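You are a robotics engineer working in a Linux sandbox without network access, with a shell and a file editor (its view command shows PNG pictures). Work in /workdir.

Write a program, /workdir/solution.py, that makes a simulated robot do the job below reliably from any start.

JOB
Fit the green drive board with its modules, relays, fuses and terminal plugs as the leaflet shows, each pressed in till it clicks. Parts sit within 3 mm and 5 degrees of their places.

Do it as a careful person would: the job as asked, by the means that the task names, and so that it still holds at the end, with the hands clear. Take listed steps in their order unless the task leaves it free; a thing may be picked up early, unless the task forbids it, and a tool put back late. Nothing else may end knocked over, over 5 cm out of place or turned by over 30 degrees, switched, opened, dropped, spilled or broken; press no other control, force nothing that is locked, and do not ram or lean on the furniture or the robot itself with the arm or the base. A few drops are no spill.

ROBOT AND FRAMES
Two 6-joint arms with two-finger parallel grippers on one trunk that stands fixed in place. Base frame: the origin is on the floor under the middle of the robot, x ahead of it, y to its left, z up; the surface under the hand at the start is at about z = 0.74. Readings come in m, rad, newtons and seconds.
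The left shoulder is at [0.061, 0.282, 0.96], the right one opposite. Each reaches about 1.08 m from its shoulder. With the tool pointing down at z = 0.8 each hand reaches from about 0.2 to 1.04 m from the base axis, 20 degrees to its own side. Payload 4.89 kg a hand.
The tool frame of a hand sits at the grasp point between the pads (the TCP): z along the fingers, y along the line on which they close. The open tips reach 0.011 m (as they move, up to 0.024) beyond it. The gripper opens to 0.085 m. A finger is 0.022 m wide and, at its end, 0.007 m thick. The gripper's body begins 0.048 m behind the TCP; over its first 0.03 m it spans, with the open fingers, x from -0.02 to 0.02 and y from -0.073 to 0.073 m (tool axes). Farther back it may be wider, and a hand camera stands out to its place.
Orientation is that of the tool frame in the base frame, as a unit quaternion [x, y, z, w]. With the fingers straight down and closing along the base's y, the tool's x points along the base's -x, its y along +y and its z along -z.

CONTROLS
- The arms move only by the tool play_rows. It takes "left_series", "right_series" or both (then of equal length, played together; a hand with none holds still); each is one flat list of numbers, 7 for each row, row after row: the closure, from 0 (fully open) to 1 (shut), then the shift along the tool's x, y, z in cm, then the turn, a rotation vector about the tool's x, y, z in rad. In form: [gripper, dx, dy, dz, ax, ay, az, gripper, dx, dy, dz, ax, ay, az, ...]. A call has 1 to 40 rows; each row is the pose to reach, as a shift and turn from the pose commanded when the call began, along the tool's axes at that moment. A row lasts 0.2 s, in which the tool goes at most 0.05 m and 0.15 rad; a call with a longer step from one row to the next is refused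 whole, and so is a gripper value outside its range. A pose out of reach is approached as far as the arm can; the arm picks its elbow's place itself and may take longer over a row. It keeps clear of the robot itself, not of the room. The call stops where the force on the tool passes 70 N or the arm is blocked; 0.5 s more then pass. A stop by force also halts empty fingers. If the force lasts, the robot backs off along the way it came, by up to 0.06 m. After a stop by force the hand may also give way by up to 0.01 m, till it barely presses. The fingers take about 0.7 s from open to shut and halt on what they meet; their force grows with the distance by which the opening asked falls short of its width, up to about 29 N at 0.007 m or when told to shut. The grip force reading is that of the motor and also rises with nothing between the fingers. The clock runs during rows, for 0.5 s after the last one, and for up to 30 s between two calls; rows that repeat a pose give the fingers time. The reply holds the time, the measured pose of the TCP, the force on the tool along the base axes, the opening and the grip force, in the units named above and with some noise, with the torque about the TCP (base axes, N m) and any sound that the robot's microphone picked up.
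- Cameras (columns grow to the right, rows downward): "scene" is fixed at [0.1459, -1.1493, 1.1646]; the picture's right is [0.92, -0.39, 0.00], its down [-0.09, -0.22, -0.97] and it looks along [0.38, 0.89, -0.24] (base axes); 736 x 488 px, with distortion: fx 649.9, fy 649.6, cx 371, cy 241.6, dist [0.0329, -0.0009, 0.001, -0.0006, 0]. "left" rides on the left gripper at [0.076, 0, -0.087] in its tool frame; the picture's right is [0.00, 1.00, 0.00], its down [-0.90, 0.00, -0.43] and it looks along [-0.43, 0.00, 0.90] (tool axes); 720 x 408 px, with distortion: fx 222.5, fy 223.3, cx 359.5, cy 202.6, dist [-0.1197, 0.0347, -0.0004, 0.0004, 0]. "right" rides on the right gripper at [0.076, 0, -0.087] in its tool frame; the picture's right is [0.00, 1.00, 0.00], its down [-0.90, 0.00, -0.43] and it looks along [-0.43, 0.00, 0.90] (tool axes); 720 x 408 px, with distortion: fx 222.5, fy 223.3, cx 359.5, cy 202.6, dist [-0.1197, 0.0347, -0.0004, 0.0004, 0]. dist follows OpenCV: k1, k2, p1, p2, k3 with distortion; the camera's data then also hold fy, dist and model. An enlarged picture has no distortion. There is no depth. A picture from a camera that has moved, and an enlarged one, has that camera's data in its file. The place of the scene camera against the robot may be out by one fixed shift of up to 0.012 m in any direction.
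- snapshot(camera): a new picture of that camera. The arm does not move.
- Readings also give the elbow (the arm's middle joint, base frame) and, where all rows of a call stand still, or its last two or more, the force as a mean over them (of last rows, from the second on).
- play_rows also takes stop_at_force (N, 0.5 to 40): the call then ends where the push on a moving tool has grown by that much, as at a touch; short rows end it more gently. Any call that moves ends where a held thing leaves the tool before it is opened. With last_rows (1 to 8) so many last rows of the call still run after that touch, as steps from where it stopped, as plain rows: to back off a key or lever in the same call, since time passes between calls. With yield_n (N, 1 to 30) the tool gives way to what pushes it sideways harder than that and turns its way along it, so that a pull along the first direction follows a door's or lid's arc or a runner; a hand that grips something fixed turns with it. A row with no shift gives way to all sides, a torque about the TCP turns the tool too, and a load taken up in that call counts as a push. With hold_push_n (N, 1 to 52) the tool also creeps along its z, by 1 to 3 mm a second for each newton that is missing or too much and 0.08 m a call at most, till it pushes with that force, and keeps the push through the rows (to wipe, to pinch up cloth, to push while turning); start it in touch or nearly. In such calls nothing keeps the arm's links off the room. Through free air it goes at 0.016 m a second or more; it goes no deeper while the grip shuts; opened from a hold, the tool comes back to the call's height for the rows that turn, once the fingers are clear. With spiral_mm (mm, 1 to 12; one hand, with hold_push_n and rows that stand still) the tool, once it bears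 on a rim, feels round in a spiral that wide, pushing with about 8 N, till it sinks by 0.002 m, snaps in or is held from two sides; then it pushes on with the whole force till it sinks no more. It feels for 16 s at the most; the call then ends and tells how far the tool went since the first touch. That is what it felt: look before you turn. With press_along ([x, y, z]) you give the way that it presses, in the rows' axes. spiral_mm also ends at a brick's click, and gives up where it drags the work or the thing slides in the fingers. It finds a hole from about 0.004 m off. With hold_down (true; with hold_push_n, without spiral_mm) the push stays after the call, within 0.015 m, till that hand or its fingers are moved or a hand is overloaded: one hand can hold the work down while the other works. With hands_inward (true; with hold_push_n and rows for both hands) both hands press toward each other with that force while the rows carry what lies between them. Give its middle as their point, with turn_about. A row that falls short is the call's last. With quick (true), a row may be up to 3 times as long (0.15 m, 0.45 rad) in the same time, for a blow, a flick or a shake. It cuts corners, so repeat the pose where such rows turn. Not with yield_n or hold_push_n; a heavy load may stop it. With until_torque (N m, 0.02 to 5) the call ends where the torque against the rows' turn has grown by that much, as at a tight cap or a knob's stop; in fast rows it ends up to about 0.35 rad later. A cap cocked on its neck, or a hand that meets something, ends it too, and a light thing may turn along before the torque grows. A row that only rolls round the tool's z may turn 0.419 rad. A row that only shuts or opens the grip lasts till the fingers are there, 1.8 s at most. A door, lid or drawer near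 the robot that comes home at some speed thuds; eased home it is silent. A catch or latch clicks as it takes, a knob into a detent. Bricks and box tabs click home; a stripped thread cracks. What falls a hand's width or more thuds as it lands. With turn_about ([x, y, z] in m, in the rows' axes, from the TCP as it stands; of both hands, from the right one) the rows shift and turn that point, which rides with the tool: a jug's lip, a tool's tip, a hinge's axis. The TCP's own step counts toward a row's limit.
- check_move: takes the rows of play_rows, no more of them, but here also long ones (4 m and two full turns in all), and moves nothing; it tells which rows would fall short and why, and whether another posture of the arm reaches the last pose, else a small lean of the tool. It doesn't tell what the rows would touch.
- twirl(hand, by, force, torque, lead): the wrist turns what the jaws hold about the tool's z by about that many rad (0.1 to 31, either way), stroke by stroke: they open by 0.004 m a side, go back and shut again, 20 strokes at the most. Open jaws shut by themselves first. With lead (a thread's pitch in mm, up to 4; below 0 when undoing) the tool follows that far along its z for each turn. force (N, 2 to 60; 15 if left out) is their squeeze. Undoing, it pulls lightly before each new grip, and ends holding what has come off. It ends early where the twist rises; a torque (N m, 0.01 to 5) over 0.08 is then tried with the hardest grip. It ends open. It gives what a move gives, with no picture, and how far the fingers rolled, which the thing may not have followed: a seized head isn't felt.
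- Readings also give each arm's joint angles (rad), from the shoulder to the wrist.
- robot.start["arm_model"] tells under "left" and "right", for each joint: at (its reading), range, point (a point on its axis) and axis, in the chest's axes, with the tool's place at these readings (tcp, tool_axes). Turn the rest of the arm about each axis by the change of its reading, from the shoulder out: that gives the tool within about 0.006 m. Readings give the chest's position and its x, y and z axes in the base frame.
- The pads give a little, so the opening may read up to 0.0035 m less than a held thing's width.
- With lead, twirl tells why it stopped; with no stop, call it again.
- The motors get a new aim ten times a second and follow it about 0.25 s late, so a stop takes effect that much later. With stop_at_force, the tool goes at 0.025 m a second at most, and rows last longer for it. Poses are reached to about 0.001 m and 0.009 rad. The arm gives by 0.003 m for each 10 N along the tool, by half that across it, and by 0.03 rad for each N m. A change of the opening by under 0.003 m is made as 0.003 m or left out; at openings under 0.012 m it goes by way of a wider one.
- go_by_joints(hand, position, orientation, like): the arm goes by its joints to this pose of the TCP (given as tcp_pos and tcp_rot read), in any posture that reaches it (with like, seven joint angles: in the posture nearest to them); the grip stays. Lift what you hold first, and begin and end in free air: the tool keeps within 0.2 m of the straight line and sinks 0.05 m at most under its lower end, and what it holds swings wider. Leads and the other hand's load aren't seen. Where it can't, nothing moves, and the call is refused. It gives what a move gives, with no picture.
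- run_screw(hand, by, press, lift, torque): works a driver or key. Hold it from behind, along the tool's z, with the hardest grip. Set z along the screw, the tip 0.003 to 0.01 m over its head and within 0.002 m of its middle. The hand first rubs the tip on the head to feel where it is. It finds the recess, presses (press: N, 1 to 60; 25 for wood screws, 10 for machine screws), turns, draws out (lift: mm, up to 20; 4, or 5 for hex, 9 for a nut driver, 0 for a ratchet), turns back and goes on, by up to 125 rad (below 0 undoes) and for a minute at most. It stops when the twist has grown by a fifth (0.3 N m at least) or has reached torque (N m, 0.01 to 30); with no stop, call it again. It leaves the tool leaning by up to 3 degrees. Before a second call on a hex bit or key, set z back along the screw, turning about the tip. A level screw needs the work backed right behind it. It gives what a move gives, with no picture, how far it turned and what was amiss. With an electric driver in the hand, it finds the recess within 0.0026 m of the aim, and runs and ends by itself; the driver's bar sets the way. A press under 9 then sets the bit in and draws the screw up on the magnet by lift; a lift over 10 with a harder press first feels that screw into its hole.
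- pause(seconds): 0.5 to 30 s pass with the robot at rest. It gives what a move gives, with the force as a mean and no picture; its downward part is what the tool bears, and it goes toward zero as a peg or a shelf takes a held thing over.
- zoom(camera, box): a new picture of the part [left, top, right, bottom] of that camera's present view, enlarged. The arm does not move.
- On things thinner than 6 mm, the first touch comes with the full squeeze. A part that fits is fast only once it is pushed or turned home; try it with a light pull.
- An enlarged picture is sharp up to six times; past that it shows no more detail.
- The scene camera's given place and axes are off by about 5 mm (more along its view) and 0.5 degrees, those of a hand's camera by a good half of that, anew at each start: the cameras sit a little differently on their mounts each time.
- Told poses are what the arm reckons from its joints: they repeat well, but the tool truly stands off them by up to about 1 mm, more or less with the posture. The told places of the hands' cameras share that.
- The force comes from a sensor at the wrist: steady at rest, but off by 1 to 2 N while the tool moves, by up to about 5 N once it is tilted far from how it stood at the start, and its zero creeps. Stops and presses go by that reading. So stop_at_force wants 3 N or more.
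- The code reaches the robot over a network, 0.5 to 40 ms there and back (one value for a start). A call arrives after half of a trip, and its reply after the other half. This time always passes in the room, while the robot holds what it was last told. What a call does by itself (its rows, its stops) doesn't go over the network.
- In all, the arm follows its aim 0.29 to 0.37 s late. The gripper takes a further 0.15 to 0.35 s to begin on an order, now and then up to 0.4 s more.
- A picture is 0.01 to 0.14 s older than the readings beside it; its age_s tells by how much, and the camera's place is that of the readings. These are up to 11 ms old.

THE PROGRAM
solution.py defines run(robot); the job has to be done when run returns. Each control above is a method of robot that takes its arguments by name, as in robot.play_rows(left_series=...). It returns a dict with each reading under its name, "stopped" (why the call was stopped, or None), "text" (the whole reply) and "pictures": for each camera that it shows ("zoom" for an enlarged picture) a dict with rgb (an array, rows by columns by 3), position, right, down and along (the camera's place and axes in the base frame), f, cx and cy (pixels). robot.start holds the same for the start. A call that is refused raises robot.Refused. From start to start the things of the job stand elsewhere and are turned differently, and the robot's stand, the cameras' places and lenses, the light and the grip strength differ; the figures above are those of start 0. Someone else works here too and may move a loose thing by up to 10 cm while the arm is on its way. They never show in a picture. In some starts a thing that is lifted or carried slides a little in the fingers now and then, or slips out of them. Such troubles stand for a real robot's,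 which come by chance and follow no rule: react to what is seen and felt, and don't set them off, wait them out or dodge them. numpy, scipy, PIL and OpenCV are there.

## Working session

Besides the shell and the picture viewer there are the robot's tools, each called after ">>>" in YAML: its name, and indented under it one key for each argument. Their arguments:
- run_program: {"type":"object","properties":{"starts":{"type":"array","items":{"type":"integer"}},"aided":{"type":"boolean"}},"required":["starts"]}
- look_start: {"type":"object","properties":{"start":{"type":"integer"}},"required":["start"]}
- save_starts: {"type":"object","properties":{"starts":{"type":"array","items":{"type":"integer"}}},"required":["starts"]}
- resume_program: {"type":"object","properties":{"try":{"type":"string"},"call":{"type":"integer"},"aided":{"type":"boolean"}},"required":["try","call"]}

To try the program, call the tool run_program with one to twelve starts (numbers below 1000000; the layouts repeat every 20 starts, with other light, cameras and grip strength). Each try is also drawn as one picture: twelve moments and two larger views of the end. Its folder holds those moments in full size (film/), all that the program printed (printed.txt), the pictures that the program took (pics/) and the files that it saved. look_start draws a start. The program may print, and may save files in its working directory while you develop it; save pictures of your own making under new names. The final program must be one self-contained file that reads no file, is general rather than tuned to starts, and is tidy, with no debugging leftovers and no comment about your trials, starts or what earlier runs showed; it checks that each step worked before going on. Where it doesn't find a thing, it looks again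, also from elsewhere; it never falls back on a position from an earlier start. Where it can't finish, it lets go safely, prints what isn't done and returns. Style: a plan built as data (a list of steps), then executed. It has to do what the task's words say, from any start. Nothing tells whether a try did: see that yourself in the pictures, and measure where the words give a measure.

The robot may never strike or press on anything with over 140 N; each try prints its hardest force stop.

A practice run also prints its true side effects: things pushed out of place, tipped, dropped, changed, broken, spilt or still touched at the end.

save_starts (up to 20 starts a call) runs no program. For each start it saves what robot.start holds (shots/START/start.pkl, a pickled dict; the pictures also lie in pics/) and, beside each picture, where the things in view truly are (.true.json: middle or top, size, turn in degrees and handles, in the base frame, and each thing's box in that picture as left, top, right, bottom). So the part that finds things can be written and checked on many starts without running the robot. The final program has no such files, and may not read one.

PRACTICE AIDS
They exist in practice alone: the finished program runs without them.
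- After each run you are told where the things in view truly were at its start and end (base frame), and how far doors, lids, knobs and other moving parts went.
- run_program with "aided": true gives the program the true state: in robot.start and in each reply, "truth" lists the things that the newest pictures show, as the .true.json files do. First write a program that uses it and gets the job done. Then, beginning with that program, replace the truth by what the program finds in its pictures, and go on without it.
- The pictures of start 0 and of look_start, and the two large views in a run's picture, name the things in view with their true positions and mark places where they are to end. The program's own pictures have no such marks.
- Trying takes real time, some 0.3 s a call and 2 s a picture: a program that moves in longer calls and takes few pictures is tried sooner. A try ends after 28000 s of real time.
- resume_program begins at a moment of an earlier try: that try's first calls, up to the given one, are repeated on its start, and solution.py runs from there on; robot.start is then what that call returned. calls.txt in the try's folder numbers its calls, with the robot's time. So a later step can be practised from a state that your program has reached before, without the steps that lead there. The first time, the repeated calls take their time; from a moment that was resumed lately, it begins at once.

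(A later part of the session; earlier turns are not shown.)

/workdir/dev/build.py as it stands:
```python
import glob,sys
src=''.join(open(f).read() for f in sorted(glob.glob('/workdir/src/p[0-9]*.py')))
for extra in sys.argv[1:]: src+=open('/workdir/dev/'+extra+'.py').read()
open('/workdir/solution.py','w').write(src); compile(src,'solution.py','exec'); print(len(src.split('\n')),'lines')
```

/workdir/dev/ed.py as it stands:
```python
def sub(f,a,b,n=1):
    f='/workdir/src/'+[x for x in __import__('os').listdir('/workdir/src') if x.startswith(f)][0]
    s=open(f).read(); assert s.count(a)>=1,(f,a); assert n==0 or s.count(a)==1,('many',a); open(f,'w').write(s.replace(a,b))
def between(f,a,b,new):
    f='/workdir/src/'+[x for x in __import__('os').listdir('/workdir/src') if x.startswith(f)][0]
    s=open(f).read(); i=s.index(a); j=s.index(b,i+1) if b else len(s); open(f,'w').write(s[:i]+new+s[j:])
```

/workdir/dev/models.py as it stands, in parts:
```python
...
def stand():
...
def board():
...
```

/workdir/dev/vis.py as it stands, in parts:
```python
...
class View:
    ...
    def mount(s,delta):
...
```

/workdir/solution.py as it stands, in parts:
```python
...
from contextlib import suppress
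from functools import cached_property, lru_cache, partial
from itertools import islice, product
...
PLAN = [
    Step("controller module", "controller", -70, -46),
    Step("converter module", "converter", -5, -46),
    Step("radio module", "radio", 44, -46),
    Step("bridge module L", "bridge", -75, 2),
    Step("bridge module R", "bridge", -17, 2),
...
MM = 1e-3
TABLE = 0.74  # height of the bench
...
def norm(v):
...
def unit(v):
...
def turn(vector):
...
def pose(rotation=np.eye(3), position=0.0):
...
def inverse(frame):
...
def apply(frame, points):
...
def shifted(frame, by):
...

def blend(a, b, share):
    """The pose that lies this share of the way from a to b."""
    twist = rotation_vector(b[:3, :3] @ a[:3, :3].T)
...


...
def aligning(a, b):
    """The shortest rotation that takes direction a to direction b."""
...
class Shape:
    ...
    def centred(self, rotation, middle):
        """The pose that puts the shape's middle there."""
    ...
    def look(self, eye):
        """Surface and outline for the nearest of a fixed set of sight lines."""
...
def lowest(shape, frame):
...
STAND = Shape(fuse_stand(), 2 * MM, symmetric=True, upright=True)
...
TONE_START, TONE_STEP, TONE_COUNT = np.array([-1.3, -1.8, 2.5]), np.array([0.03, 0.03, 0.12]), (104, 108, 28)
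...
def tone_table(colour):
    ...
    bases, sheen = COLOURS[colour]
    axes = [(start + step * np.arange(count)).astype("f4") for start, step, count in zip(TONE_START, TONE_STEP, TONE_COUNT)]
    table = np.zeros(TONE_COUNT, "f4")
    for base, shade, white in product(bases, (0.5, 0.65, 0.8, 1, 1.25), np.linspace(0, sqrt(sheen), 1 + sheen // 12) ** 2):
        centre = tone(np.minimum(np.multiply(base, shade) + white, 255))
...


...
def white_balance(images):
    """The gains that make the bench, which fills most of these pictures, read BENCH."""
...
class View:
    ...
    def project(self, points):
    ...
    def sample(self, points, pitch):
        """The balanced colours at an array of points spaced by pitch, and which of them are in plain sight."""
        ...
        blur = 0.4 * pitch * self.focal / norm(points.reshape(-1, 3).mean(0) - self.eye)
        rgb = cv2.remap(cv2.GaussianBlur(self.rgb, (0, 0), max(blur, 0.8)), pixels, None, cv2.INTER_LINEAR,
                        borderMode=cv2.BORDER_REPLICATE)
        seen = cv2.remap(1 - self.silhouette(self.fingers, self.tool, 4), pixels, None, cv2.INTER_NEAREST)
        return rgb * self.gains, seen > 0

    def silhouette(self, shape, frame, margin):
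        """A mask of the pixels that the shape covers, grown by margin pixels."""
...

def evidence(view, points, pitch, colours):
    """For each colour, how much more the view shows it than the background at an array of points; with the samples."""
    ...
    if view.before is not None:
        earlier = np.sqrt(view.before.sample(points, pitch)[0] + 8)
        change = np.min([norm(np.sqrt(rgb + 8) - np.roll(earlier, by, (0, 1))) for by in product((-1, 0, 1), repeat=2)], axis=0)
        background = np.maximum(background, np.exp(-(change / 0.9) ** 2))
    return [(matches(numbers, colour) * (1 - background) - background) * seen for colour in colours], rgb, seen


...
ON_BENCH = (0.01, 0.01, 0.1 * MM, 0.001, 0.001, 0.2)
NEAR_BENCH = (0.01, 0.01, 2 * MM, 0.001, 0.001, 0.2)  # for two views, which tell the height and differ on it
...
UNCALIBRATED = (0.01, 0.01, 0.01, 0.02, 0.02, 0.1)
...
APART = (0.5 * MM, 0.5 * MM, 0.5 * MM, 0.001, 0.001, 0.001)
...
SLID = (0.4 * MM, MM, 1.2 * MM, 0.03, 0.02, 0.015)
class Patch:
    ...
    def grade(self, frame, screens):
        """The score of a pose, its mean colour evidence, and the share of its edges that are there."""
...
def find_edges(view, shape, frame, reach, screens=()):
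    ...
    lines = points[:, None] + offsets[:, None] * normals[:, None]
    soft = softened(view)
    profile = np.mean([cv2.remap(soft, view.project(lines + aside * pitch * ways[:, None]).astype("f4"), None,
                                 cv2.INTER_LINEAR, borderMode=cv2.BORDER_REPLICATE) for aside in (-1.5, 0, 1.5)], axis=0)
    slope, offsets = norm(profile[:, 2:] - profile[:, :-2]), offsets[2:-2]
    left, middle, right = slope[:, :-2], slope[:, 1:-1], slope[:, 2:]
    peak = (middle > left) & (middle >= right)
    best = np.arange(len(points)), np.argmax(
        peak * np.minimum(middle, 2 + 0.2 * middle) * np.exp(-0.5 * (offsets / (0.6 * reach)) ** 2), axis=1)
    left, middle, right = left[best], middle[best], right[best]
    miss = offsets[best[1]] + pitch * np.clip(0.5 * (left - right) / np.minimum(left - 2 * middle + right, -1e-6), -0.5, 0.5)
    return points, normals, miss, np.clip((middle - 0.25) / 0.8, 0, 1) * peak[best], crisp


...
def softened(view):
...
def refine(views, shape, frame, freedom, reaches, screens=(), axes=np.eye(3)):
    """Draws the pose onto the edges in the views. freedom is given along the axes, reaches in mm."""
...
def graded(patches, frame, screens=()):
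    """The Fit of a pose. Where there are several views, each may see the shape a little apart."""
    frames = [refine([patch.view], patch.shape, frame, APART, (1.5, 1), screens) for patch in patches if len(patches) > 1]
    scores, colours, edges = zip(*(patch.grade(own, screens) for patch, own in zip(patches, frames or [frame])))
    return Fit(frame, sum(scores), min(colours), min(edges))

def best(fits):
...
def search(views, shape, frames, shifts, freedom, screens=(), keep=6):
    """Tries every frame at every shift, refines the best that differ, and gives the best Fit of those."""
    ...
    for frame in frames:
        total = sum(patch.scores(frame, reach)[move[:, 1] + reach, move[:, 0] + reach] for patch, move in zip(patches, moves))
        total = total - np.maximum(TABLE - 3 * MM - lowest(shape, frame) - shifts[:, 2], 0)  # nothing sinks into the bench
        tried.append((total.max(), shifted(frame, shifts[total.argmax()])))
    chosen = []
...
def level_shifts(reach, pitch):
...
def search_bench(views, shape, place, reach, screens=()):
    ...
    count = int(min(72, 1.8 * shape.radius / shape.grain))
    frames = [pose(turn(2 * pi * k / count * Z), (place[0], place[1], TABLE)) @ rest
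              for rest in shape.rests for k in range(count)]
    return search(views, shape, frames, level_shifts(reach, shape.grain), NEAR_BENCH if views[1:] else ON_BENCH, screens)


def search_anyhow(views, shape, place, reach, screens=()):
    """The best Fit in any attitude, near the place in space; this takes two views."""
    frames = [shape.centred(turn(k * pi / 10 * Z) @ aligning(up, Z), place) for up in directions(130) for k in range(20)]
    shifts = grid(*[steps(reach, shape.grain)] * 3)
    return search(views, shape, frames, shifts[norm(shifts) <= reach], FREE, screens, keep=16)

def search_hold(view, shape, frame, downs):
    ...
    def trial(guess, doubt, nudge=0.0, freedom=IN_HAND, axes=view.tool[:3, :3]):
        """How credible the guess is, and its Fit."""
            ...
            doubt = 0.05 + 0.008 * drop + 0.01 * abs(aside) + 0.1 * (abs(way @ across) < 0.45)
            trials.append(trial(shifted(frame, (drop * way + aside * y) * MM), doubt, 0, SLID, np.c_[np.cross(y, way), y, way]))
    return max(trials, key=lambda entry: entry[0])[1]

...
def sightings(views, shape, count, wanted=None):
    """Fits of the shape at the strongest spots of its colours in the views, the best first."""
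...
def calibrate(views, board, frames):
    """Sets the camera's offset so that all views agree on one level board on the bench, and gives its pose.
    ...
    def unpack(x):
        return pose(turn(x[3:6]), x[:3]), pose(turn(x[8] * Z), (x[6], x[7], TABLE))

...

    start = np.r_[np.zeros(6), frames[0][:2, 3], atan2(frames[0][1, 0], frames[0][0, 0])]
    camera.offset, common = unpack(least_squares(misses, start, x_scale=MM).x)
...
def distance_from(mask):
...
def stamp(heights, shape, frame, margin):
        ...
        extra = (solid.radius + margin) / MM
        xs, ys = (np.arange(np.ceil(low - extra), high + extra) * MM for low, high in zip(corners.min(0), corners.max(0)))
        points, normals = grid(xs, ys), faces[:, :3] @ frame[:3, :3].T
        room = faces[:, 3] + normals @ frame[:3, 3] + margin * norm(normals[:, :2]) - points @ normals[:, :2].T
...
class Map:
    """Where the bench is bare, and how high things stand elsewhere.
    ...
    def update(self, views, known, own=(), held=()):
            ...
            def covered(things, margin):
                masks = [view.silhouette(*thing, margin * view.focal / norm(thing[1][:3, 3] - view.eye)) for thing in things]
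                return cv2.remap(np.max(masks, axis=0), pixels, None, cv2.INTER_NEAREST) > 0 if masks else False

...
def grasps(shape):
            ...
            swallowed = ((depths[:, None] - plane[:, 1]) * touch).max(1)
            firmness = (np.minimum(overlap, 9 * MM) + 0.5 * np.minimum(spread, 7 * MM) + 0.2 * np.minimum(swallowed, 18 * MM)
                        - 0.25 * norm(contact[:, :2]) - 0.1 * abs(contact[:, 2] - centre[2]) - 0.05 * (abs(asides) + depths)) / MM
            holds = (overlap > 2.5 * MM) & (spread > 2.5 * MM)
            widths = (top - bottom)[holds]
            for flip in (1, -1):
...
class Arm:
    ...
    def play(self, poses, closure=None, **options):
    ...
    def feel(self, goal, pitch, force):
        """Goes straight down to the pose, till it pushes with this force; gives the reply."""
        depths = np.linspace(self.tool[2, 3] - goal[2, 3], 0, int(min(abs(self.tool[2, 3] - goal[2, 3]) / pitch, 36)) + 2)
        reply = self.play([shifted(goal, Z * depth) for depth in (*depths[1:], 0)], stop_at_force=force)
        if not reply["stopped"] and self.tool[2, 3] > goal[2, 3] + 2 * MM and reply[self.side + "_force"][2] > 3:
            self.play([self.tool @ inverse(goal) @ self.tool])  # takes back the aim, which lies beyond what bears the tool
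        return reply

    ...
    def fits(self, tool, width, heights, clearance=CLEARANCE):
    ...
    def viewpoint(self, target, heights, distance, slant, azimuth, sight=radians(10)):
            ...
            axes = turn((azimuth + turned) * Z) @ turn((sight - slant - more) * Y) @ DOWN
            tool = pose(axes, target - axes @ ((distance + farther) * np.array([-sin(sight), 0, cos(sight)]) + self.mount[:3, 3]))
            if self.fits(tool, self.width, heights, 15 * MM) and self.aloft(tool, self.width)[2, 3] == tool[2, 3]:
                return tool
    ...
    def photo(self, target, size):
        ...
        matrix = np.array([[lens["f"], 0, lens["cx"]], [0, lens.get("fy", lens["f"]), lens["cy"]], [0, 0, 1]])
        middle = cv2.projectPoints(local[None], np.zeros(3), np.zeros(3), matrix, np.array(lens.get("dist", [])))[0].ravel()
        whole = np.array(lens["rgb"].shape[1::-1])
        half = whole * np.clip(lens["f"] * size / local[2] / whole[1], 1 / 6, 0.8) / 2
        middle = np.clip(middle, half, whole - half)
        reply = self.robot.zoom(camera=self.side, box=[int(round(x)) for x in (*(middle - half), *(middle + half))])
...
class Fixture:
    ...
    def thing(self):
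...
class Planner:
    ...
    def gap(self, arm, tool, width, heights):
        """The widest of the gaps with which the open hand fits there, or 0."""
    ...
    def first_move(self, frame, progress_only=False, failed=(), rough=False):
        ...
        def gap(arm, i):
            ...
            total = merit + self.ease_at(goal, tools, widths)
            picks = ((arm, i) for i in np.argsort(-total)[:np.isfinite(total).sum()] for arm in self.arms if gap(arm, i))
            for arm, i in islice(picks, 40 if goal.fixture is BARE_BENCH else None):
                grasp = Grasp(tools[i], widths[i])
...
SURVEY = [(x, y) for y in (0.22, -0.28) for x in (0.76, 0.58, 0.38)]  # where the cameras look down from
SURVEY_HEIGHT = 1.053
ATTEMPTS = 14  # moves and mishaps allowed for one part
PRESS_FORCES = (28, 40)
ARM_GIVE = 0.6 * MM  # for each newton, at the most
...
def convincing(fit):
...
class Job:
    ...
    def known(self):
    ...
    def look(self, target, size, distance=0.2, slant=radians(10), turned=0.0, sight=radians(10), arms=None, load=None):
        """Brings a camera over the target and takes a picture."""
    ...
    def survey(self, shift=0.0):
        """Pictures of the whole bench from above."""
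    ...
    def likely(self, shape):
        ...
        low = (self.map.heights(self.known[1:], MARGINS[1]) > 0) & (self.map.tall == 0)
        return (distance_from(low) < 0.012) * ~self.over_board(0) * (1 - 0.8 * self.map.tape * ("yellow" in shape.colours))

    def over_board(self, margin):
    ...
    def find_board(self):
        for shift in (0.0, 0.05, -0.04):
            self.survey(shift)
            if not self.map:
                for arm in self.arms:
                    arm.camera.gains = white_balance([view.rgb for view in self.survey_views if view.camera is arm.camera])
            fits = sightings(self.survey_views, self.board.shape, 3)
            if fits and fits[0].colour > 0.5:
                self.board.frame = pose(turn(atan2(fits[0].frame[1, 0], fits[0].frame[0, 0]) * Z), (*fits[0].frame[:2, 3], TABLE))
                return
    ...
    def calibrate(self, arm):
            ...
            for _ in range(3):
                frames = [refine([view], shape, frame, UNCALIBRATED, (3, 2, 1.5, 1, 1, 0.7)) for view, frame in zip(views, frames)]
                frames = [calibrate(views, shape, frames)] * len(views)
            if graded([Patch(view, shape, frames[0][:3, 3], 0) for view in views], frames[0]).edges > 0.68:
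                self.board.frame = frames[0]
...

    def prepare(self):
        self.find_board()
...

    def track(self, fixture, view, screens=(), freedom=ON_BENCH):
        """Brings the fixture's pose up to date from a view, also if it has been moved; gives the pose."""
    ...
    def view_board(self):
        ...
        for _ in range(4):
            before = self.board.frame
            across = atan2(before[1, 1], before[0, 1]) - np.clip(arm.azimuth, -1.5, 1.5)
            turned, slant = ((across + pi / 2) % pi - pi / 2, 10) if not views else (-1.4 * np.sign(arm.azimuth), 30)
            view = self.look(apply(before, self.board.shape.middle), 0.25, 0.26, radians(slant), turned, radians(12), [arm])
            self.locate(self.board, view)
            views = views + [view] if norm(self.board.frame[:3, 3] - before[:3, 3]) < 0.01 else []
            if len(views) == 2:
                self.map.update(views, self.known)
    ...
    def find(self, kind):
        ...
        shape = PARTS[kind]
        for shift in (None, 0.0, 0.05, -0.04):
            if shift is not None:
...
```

```bash
cd /workdir/dev; python3 - <<'E'
from ed import *
sub('p1','cached_property, lru_cache, partial','cached_property, lru_cache')
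sub('p1','''def blend(a, b, share):''','''def yaw_of(frame):
    return atan2(frame[1, 0], frame[0, 0])


def on_bench(x, y, yaw):
    return pose(turn(yaw * Z), (x, y, TABLE))


def blend(a, b, share):''')
sub('p4','''    axes = [(start + step * np.arange(count)).astype("f4") for start, step, count in zip(TONE_START, TONE_STEP, TONE_COUNT)]
''','''    axes = [(TONE_START[k] + TONE_STEP[k] * np.arange(TONE_COUNT[k])).astype("f4") for k in range(3)]
    whites = np.linspace(0, sqrt(sheen), 1 + sheen // 12) ** 2
''')
sub('p4','(0.5, 0.65, 0.8, 1, 1.25), np.linspace(0, sqrt(sheen), 1 + sheen // 12) ** 2):','(0.5, 0.65, 0.8, 1, 1.25), whites):')
sub('p4','''        earlier = np.sqrt(view.before.sample(points, pitch)[0] + 8)
        change = np.min([norm(np.sqrt(rgb + 8) - np.roll(earlier, by, (0, 1))) for by in product((-1, 0, 1), repeat=2)], axis=0)
''','''        now, earlier = np.sqrt(rgb + 8), np.sqrt(view.before.sample(points, pitch)[0] + 8)
        change = np.min([norm(now - np.roll(earlier, by, (0, 1))) for by in product((-1, 0, 1), repeat=2)], axis=0)
''')
sub('p4','''    soft = softened(view)
    profile = np.mean([cv2.remap(soft, view.project(lines + aside * pitch * ways[:, None]).astype("f4"), None,
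                                 cv2.INTER_LINEAR, borderMode=cv2.BORDER_REPLICATE) for aside in (-1.5, 0, 1.5)], axis=0)
''','''    profile = np.mean([resample(softened(view), view.project(lines + aside * pitch * ways[:, None]))
                       for aside in (-1.5, 0, 1.5)], axis=0)
''')
sub('p4','''        rgb = cv2.remap(cv2.GaussianBlur(self.rgb, (0, 0), max(blur, 0.8)), pixels, None, cv2.INTER_LINEAR,
                        borderMode=cv2.BORDER_REPLICATE)
''','''        rgb = resample(cv2.GaussianBlur(self.rgb, (0, 0), max(blur, 0.8)), pixels)
''')
sub('p4','''def evidence(view''','''def resample(image, pixels):
    return cv2.remap(image, pixels.astype("f4"), None, cv2.INTER_LINEAR, borderMode=cv2.BORDER_REPLICATE)


def evidence(view''')
sub('p4','''    best = np.arange(len(points)), np.argmax(
        peak * np.minimum(middle, 2 + 0.2 * middle) * np.exp(-0.5 * (offsets / (0.6 * reach)) ** 2), axis=1)
    left, middle, right = left[best], middle[best], right[best]
    miss = offsets[best[1]] + pitch * np.clip(0.5 * (left - right) / np.minimum(left - 2 * middle + right, -1e-6), -0.5, 0.5)
    return points, normals, miss, np.clip((middle - 0.25) / 0.8, 0, 1) * peak[best], crisp
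''','''    chosen = np.arange(len(points)), np.argmax(
        peak * np.minimum(middle, 2 + 0.2 * middle) * np.exp(-0.5 * (offsets / (0.6 * reach)) ** 2), axis=1)
    left, middle, right = left[chosen], middle[chosen], right[chosen]
    fraction = np.clip(0.5 * (left - right) / np.minimum(left - 2 * middle + right, -1e-6), -0.5, 0.5)
    strength = np.clip((middle - 0.25) / 0.8, 0, 1) * peak[chosen]
    return points, normals, offsets[chosen[1]] + pitch * fraction, strength, crisp
''')
sub('p4','''    frames = [refine([patch.view], patch.shape, frame, APART, (1.5, 1), screens) for patch in patches if len(patches) > 1]
    scores, colours, edges = zip(*(patch.grade(own, screens) for patch, own in zip(patches, frames or [frame])))
''','''    frames = [frame]
    if len(patches) > 1:
        frames = [refine([patch.view], patch.shape, frame, APART, (1.5, 1), screens) for patch in patches]
    scores, colours, edges = zip(*(patch.grade(own, screens) for patch, own in zip(patches, frames)))
''')
sub('p4','''        total = sum(patch.scores(frame, reach)[move[:, 1] + reach, move[:, 0] + reach] for patch, move in zip(patches, moves))
        total = total - np.maximum(TABLE - 3 * MM - lowest(shape, frame) - shifts[:, 2], 0)  # nothing sinks into the bench
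''','''        sunk = np.maximum(TABLE - 3 * MM - lowest(shape, frame) - shifts[:, 2], 0)  # into the bench
        total = sum(patch.scores(frame, reach)[move[:, 1] + reach, move[:, 0] + reach]
                    for patch, move in zip(patches, moves)) - sunk
''')
sub('p4','''    frames = [pose(turn(2 * pi * k / count * Z), (place[0], place[1], TABLE)) @ rest
              for rest in shape.rests for k in range(count)]
    return search(views, shape, frames, level_shifts(reach, shape.grain), NEAR_BENCH if views[1:] else ON_BENCH, screens)
''','''    frames = [on_bench(*place[:2], 2 * pi * k / count) @ rest for rest in shape.rests for k in range(count)]
    freedom = NEAR_BENCH if len(views) > 1 else ON_BENCH
    return search(views, shape, frames, level_shifts(reach, shape.grain), freedom, screens)
''')
sub('p4','''    frames = [shape.centred(turn(k * pi / 10 * Z) @ aligning(up, Z), place) for up in directions(130) for k in range(20)]
''','''    frames = [shape.centred(turn(k * pi / 10 * Z) @ aligning(up, Z), place)
              for up in directions(130) for k in range(20)]
''')
sub('p4','''            trials.append(trial(shifted(frame, (drop * way + aside * y) * MM), doubt, 0, SLID, np.c_[np.cross(y, way), y, way]))
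''','''            slid = shifted(frame, (drop * way + aside * y) * MM)
            trials.append(trial(slid, doubt, 0, SLID, np.c_[np.cross(y, way), y, way]))
''')
sub('p4','''pose(turn(x[8] * Z), (x[6], x[7], TABLE))''','on_bench(*x[6:])')
sub('p4','''atan2(frames[0][1, 0], frames[0][0, 0])]''','yaw_of(frames[0])]')
sub('p5','''        xs, ys = (np.arange(np.ceil(low - extra), high + extra) * MM for low, high in zip(corners.min(0), corners.max(0)))
''','''        xs, ys = (np.arange(np.ceil(axis.min() - extra), axis.max() + extra) * MM for axis in corners.T)
''')
sub('p5','''                masks = [view.silhouette(*thing, margin * view.focal / norm(thing[1][:3, 3] - view.eye)) for thing in things]
''','''                masks = [view.silhouette(shape, frame, margin * view.focal / norm(frame[:3, 3] - view.eye))
                         for shape, frame in things]
''')
sub('p6','''            firmness = (np.minimum(overlap, 9 * MM) + 0.5 * np.minimum(spread, 7 * MM) + 0.2 * np.minimum(swallowed, 18 * MM)
                        - 0.25 * norm(contact[:, :2]) - 0.1 * abs(contact[:, 2] - centre[2]) - 0.05 * (abs(asides) + depths)) / MM
''','''            firmness = (np.minimum(overlap, 9 * MM) + 0.5 * np.minimum(spread, 7 * MM)
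                        + 0.2 * np.minimum(swallowed, 18 * MM) - 0.25 * norm(contact[:, :2])
                        - 0.1 * abs(contact[:, 2] - centre[2]) - 0.05 * (abs(asides) + depths)) / MM
''')
sub('p7','''        depths = np.linspace(self.tool[2, 3] - goal[2, 3], 0, int(min(abs(self.tool[2, 3] - goal[2, 3]) / pitch, 36)) + 2)
        reply = self.play([shifted(goal, Z * depth) for depth in (*depths[1:], 0)], stop_at_force=force)
''','''        drop = self.tool[2, 3] - goal[2, 3]
        heights = np.linspace(drop, 0, int(min(abs(drop) / pitch, 36)) + 2)
        reply = self.play([shifted(goal, Z * height) for height in (*heights[1:], 0)], stop_at_force=force)
''')
sub('p7','''            self.play([self.tool @ inverse(goal) @ self.tool])  # takes back the aim, which lies beyond what bears the tool
''','''            self.play([self.tool @ inverse(goal) @ self.tool])  # takes back the aim, which lies beyond the contact
''')
sub('p7','''            tool = pose(axes, target - axes @ ((distance + farther) * np.array([-sin(sight), 0, cos(sight)]) + self.mount[:3, 3]))
''','''            ahead = (distance + farther) * np.array([-sin(sight), 0, cos(sight)])
            tool = pose(axes, target - axes @ (ahead + self.mount[:3, 3]))
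''')
sub('p7','''        middle = cv2.projectPoints(local[None], np.zeros(3), np.zeros(3), matrix, np.array(lens.get("dist", [])))[0].ravel()
''','''        middle, _ = cv2.projectPoints(local[None], np.zeros(3), np.zeros(3), matrix, np.array(lens.get("dist", [])))
''')
sub('p7','middle = np.clip(middle, half, whole - half)','middle = np.clip(middle.ravel(), half, whole - half)')
sub('p8','''            picks = ((arm, i) for i in np.argsort(-total)[:np.isfinite(total).sum()] for arm in self.arms if gap(arm, i))
''','''            ranking = np.argsort(-total)[:np.isfinite(total).sum()]
            picks = ((arm, i) for i in ranking for arm in self.arms if gap(arm, i))
''')
sub('p9','''        return (distance_from(low) < 0.012) * ~self.over_board(0) * (1 - 0.8 * self.map.tape * ("yellow" in shape.colours))
''','''        like_tape = self.map.tape * ("yellow" in shape.colours)
        return (distance_from(low) < 0.012) * ~self.over_board(0) * (1 - 0.8 * like_tape)
''')
sub('p9','''            if not self.map:
                for arm in self.arms:
                    arm.camera.gains = white_balance([view.rgb for view in self.survey_views if view.camera is arm.camera])
''','''            for camera in (arm.camera for arm in self.arms):
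                camera.gains = white_balance([view.rgb for view in self.survey_views if view.camera is camera])
''')
sub('p9','''pose(turn(atan2(fits[0].frame[1, 0], fits[0].frame[0, 0]) * Z), (*fits[0].frame[:2, 3], TABLE))''','on_bench(*fits[0].frame[:2, 3], yaw_of(fits[0].frame))')
sub('p9','''                frames = [refine([view], shape, frame, UNCALIBRATED, (3, 2, 1.5, 1, 1, 0.7)) for view, frame in zip(views, frames)]
''','''                frames = [refine([view], shape, frame, UNCALIBRATED, (3, 2, 1.5, 1, 1, 0.7))
                          for view, frame in zip(views, frames)]
''')
sub('p9','''            before = self.board.frame
            across = atan2(before[1, 1], before[0, 1]) - np.clip(arm.azimuth, -1.5, 1.5)
            turned, slant = ((across + pi / 2) % pi - pi / 2, 10) if not views else (-1.4 * np.sign(arm.azimuth), 30)
            view = self.look(apply(before, self.board.shape.middle), 0.25, 0.26, radians(slant), turned, radians(12), [arm])
            self.locate(self.board, view)
            views = views + [view] if norm(self.board.frame[:3, 3] - before[:3, 3]) < 0.01 else []
''','''            middle = apply(self.board.frame, self.board.shape.middle)
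            across = (yaw_of(self.board.frame) - np.clip(arm.azimuth, -1.5, 1.5)) % pi - pi / 2
            turned, slant = (across, 10) if not views else (-1.4 * np.sign(arm.azimuth), 30)
            view = self.locate(self.board, self.look(middle, 0.25, 0.26, radians(slant), turned, radians(12), [arm]))
            views = views + [view] if norm(apply(self.board.frame, self.board.shape.middle) - middle) < 0.01 else []
''')
E
cd ..; python3 dev/build.py; awk 'length>120{print FILENAME": "FNR": "length}' solution.py; sed -n '/^def search_hold/,/^def spots/p' solution.py; tail -20 solution.py
```

```text
1879 lines
def search_hold(view, shape, frame, downs):
    """The best Fit of a held part. It may have turned a little, or slid along one of the downward directions."""
    middle, (x, y, _) = apply(frame, shape.middle), view.tool[:3, :3].T
    patches = [Patch(view, shape, middle, 0.015)]

    def trial(guess, doubt, nudge=0.0, freedom=IN_HAND, axes=view.tool[:3, :3]):
        """How credible the guess is, and its Fit."""
        found = refine([view], shape, shifted(guess, nudge), freedom, (2, 1.5, 1.2, 1, 0.8, 0.6, 0.5), axes=axes)
        strayed = (apply(found, shape.middle) - apply(guess, shape.middle)) @ axes / freedom[:3]
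        fit = graded(patches, found)
        return fit.edges - doubt - 0.006 * strayed @ strayed, fit

    across = unit(np.cross(middle - view.eye, y))
    across *= np.sign(across @ downs[0]) or 1
    sunk = shifted(frame, (0.5 * across + 1.2 * unit(downs[0] - downs[0] @ y * y)) * MM)
    trials = [trial(frame, 0), trial(frame, 0, -1.2 * MM * across), trial(sunk, 0.03)]
    if max(credit for credit, _ in trials) < 0.72:
        for vector in (-0.08 * x, 0.08 * x, -0.2 * y, -0.1 * y, 0.1 * y, 0.2 * y):
            trials.append(trial(shape.centred(turn(vector) @ frame[:3, :3], middle), 0.18 + 0.5 * norm(vector)))
        for down, drop, aside in product(downs, range(4, 13, 2), (-2, 0, 2)):
            way = unit(down - down @ y * y)
            doubt = 0.05 + 0.008 * drop + 0.01 * abs(aside) + 0.1 * (abs(way @ across) < 0.45)
            slid = shifted(frame, (drop * way + aside * y) * MM)
            trials.append(trial(slid, doubt, 0, SLID, np.c_[np.cross(y, way), y, way]))
    return max(trials, key=lambda entry: entry[0])[1]


def spots(view, shape, height, wanted=None):

    def finish(self):
        for arm in self.arms:
            with suppress(Trouble):
                arm.open()
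                arm.travel(arm.park, self.heights())


def run(robot):
    job = Job(robot)
    try:
        job.prepare()
        for step in PLAN:
            with suppress(Trouble):
                job.view_board()
            job.fit(step)
            print(f"fitted: {step.name}")
    except (Trouble, Stuck) as trouble:
        print(f"stopped, as {trouble}; not fitted: {', '.join(step.name for step in PLAN if step not in job.fitted)}")
    job.finish()
```

```bash
cd /workdir/dev; python3 - <<'E'
from ed import *
between('p9','''    def prepare(self):''','''    def track(self, fixture''','''    def find_stand(self):
        for shift in SURVEY_SHIFTS:
            if shift:
                self.survey(shift)
            fits = sightings(self.survey_views, STAND, 3, self.likely(STAND))
            if fits and convincing(fits[0]):
                self.stand.frame = fits[0].frame
                return
        print("the fuse stand is not to be seen")

    def prepare(self):
        self.find_board()
        views, board = self.survey_views, self.board.thing
        self.map = Map(views, [board])
        for arm in list(self.arms):
            self.calibrate(arm)
        self.find_stand()
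        self.map = Map(views, [board] + self.known[1:])

''')
sub('p9','for shift in (0.0, 0.05, -0.04):','for shift in SURVEY_SHIFTS:')
sub('p9','for shift in (None, 0.0, 0.05, -0.04):','for shift in (None, *SURVEY_SHIFTS):')
sub('p9','''SURVEY_HEIGHT = 1.053
''','''SURVEY_HEIGHT = 1.053
SURVEY_SHIFTS = (0.0, 0.05, -0.04)  # to look again from elsewhere
''')
sub('p9','''        print(f"stopped, as {trouble}; not fitted: {', '.join(step.name for step in PLAN if step not in job.fitted)}")
''','''        print(f"stopped, as {trouble}; not fitted:", ", ".join(step.name for step in PLAN if step not in job.fitted))
''')
sub('p4','''    across = unit(np.cross(middle - view.eye, y))
    across *= np.sign(across @ downs[0]) or 1
    sunk = shifted(frame, (0.5 * across + 1.2 * unit(downs[0] - downs[0] @ y * y)) * MM)
''','''    ways = [unit(down - down @ y * y) for down in downs]
    across = unit(np.cross(middle - view.eye, y))  # the only direction along the pads in which a shift shows
    across *= np.copysign(1, across @ ways[0])
    sunk = shifted(frame, (0.5 * across + 1.2 * ways[0]) * MM)
''')
sub('p4','''        for down, drop, aside in product(downs, range(4, 13, 2), (-2, 0, 2)):
            way = unit(down - down @ y * y)
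''','''        for way, drop, aside in product(ways, range(4, 13, 2), (-2, 0, 2)):
''')
E
cd ..; python3 dev/build.py; awk 'length>120{print FILENAME": "FNR": "length}' solution.py; grep -n -E 'truth|open\(|pickle|import ' solution.py | grep -v 'arm.open\|def open\|self.open'; grep -n '#' solution.py | grep -v -- '-----' | cut -c1-170 | sed 's/^\([0-9]*\):.*# /\1 /'
```

```text
1888 lines
7:from collections import namedtuple
8:from contextlib import suppress
9:from functools import cached_property, lru_cache
10:from itertools import islice, product
11:from math import acos, asin, atan2, cos, hypot, pi, radians, sin, sqrt
13:import cv2
14:import numpy as np
15:from numpy.lib.stride_tricks import sliding_window_view
16:from scipy.optimize import least_squares
17:from scipy.spatial import ConvexHull
18:from scipy.spatial.transform import Rotation
1858:                self.arms[0].open()
20 x, y: the socket's place on the board, in mm
38 height of the bench
39 heights over the bench, in mm, of the board's face and of the ends of fitted pins
134 convex, between two rings of corners
270 A part's frame has its origin between the ends of its pins; fitted, it has the board's axes.
271 The first solid of each thing has the colour by which it is spotted.
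327 for each kind: the printed field (colour, length, width) and the sockets (colour, x, y, size)
378 in the tool's frame
379 where the first two axes of the left arm meet
382 plans keep within these ranges; the joints go this much farther
476 Each colour as it looks where the bench reads BENCH: its tones, and how much white sheen it can take.
629 colour, edges: how well each agrees in the worst view
631 an edge counts like a strip of the right colour this wide
632 of each edge point; generous, as neighbours err alike
634 How far a fit may shift along, and turn about, each axis; for things in the hand, the tool's axes.
636 for two views, which tell the height and differ on it
767 into the bench
822 the only direction along the pads in which a shift shows
904 cells of 1 mm, rows along x
907 kept from clutter (in cells) and from known things, widest first
1010 tool: the tool's pose in the part's frame
1091 all that travels stays this far over the bench: above the tallest fitted part
1092 how much wider than a part the fingers open, as there is room
1106 added to the tool's readings, so that they agree with its camera's
1109 the commanded pose, from which rows count; the tool stands up to a millimetre off it
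1112 balls (middle, radius) in which the wrist cannot be
1174 takes back the aim, which lies beyond the contact
1269 places: poses of the part in the fixture's frame, all tilted alike
1409 where the cameras look down from
1411 to look again from elsewhere
1412 moves and mishaps allowed for one part
1414 for each newton, at the most
1415 how far to the side a part is offered to its place, try by try
1428 the one at work comes first
1432 for each kind of part, the poses in which one was seen, the likeliest first
1433 (arm, board's pose, view): the board as it should look
1435 the steps that are done
1436 of the part that the hand has closed on
1437 the tool's pose when it did
```

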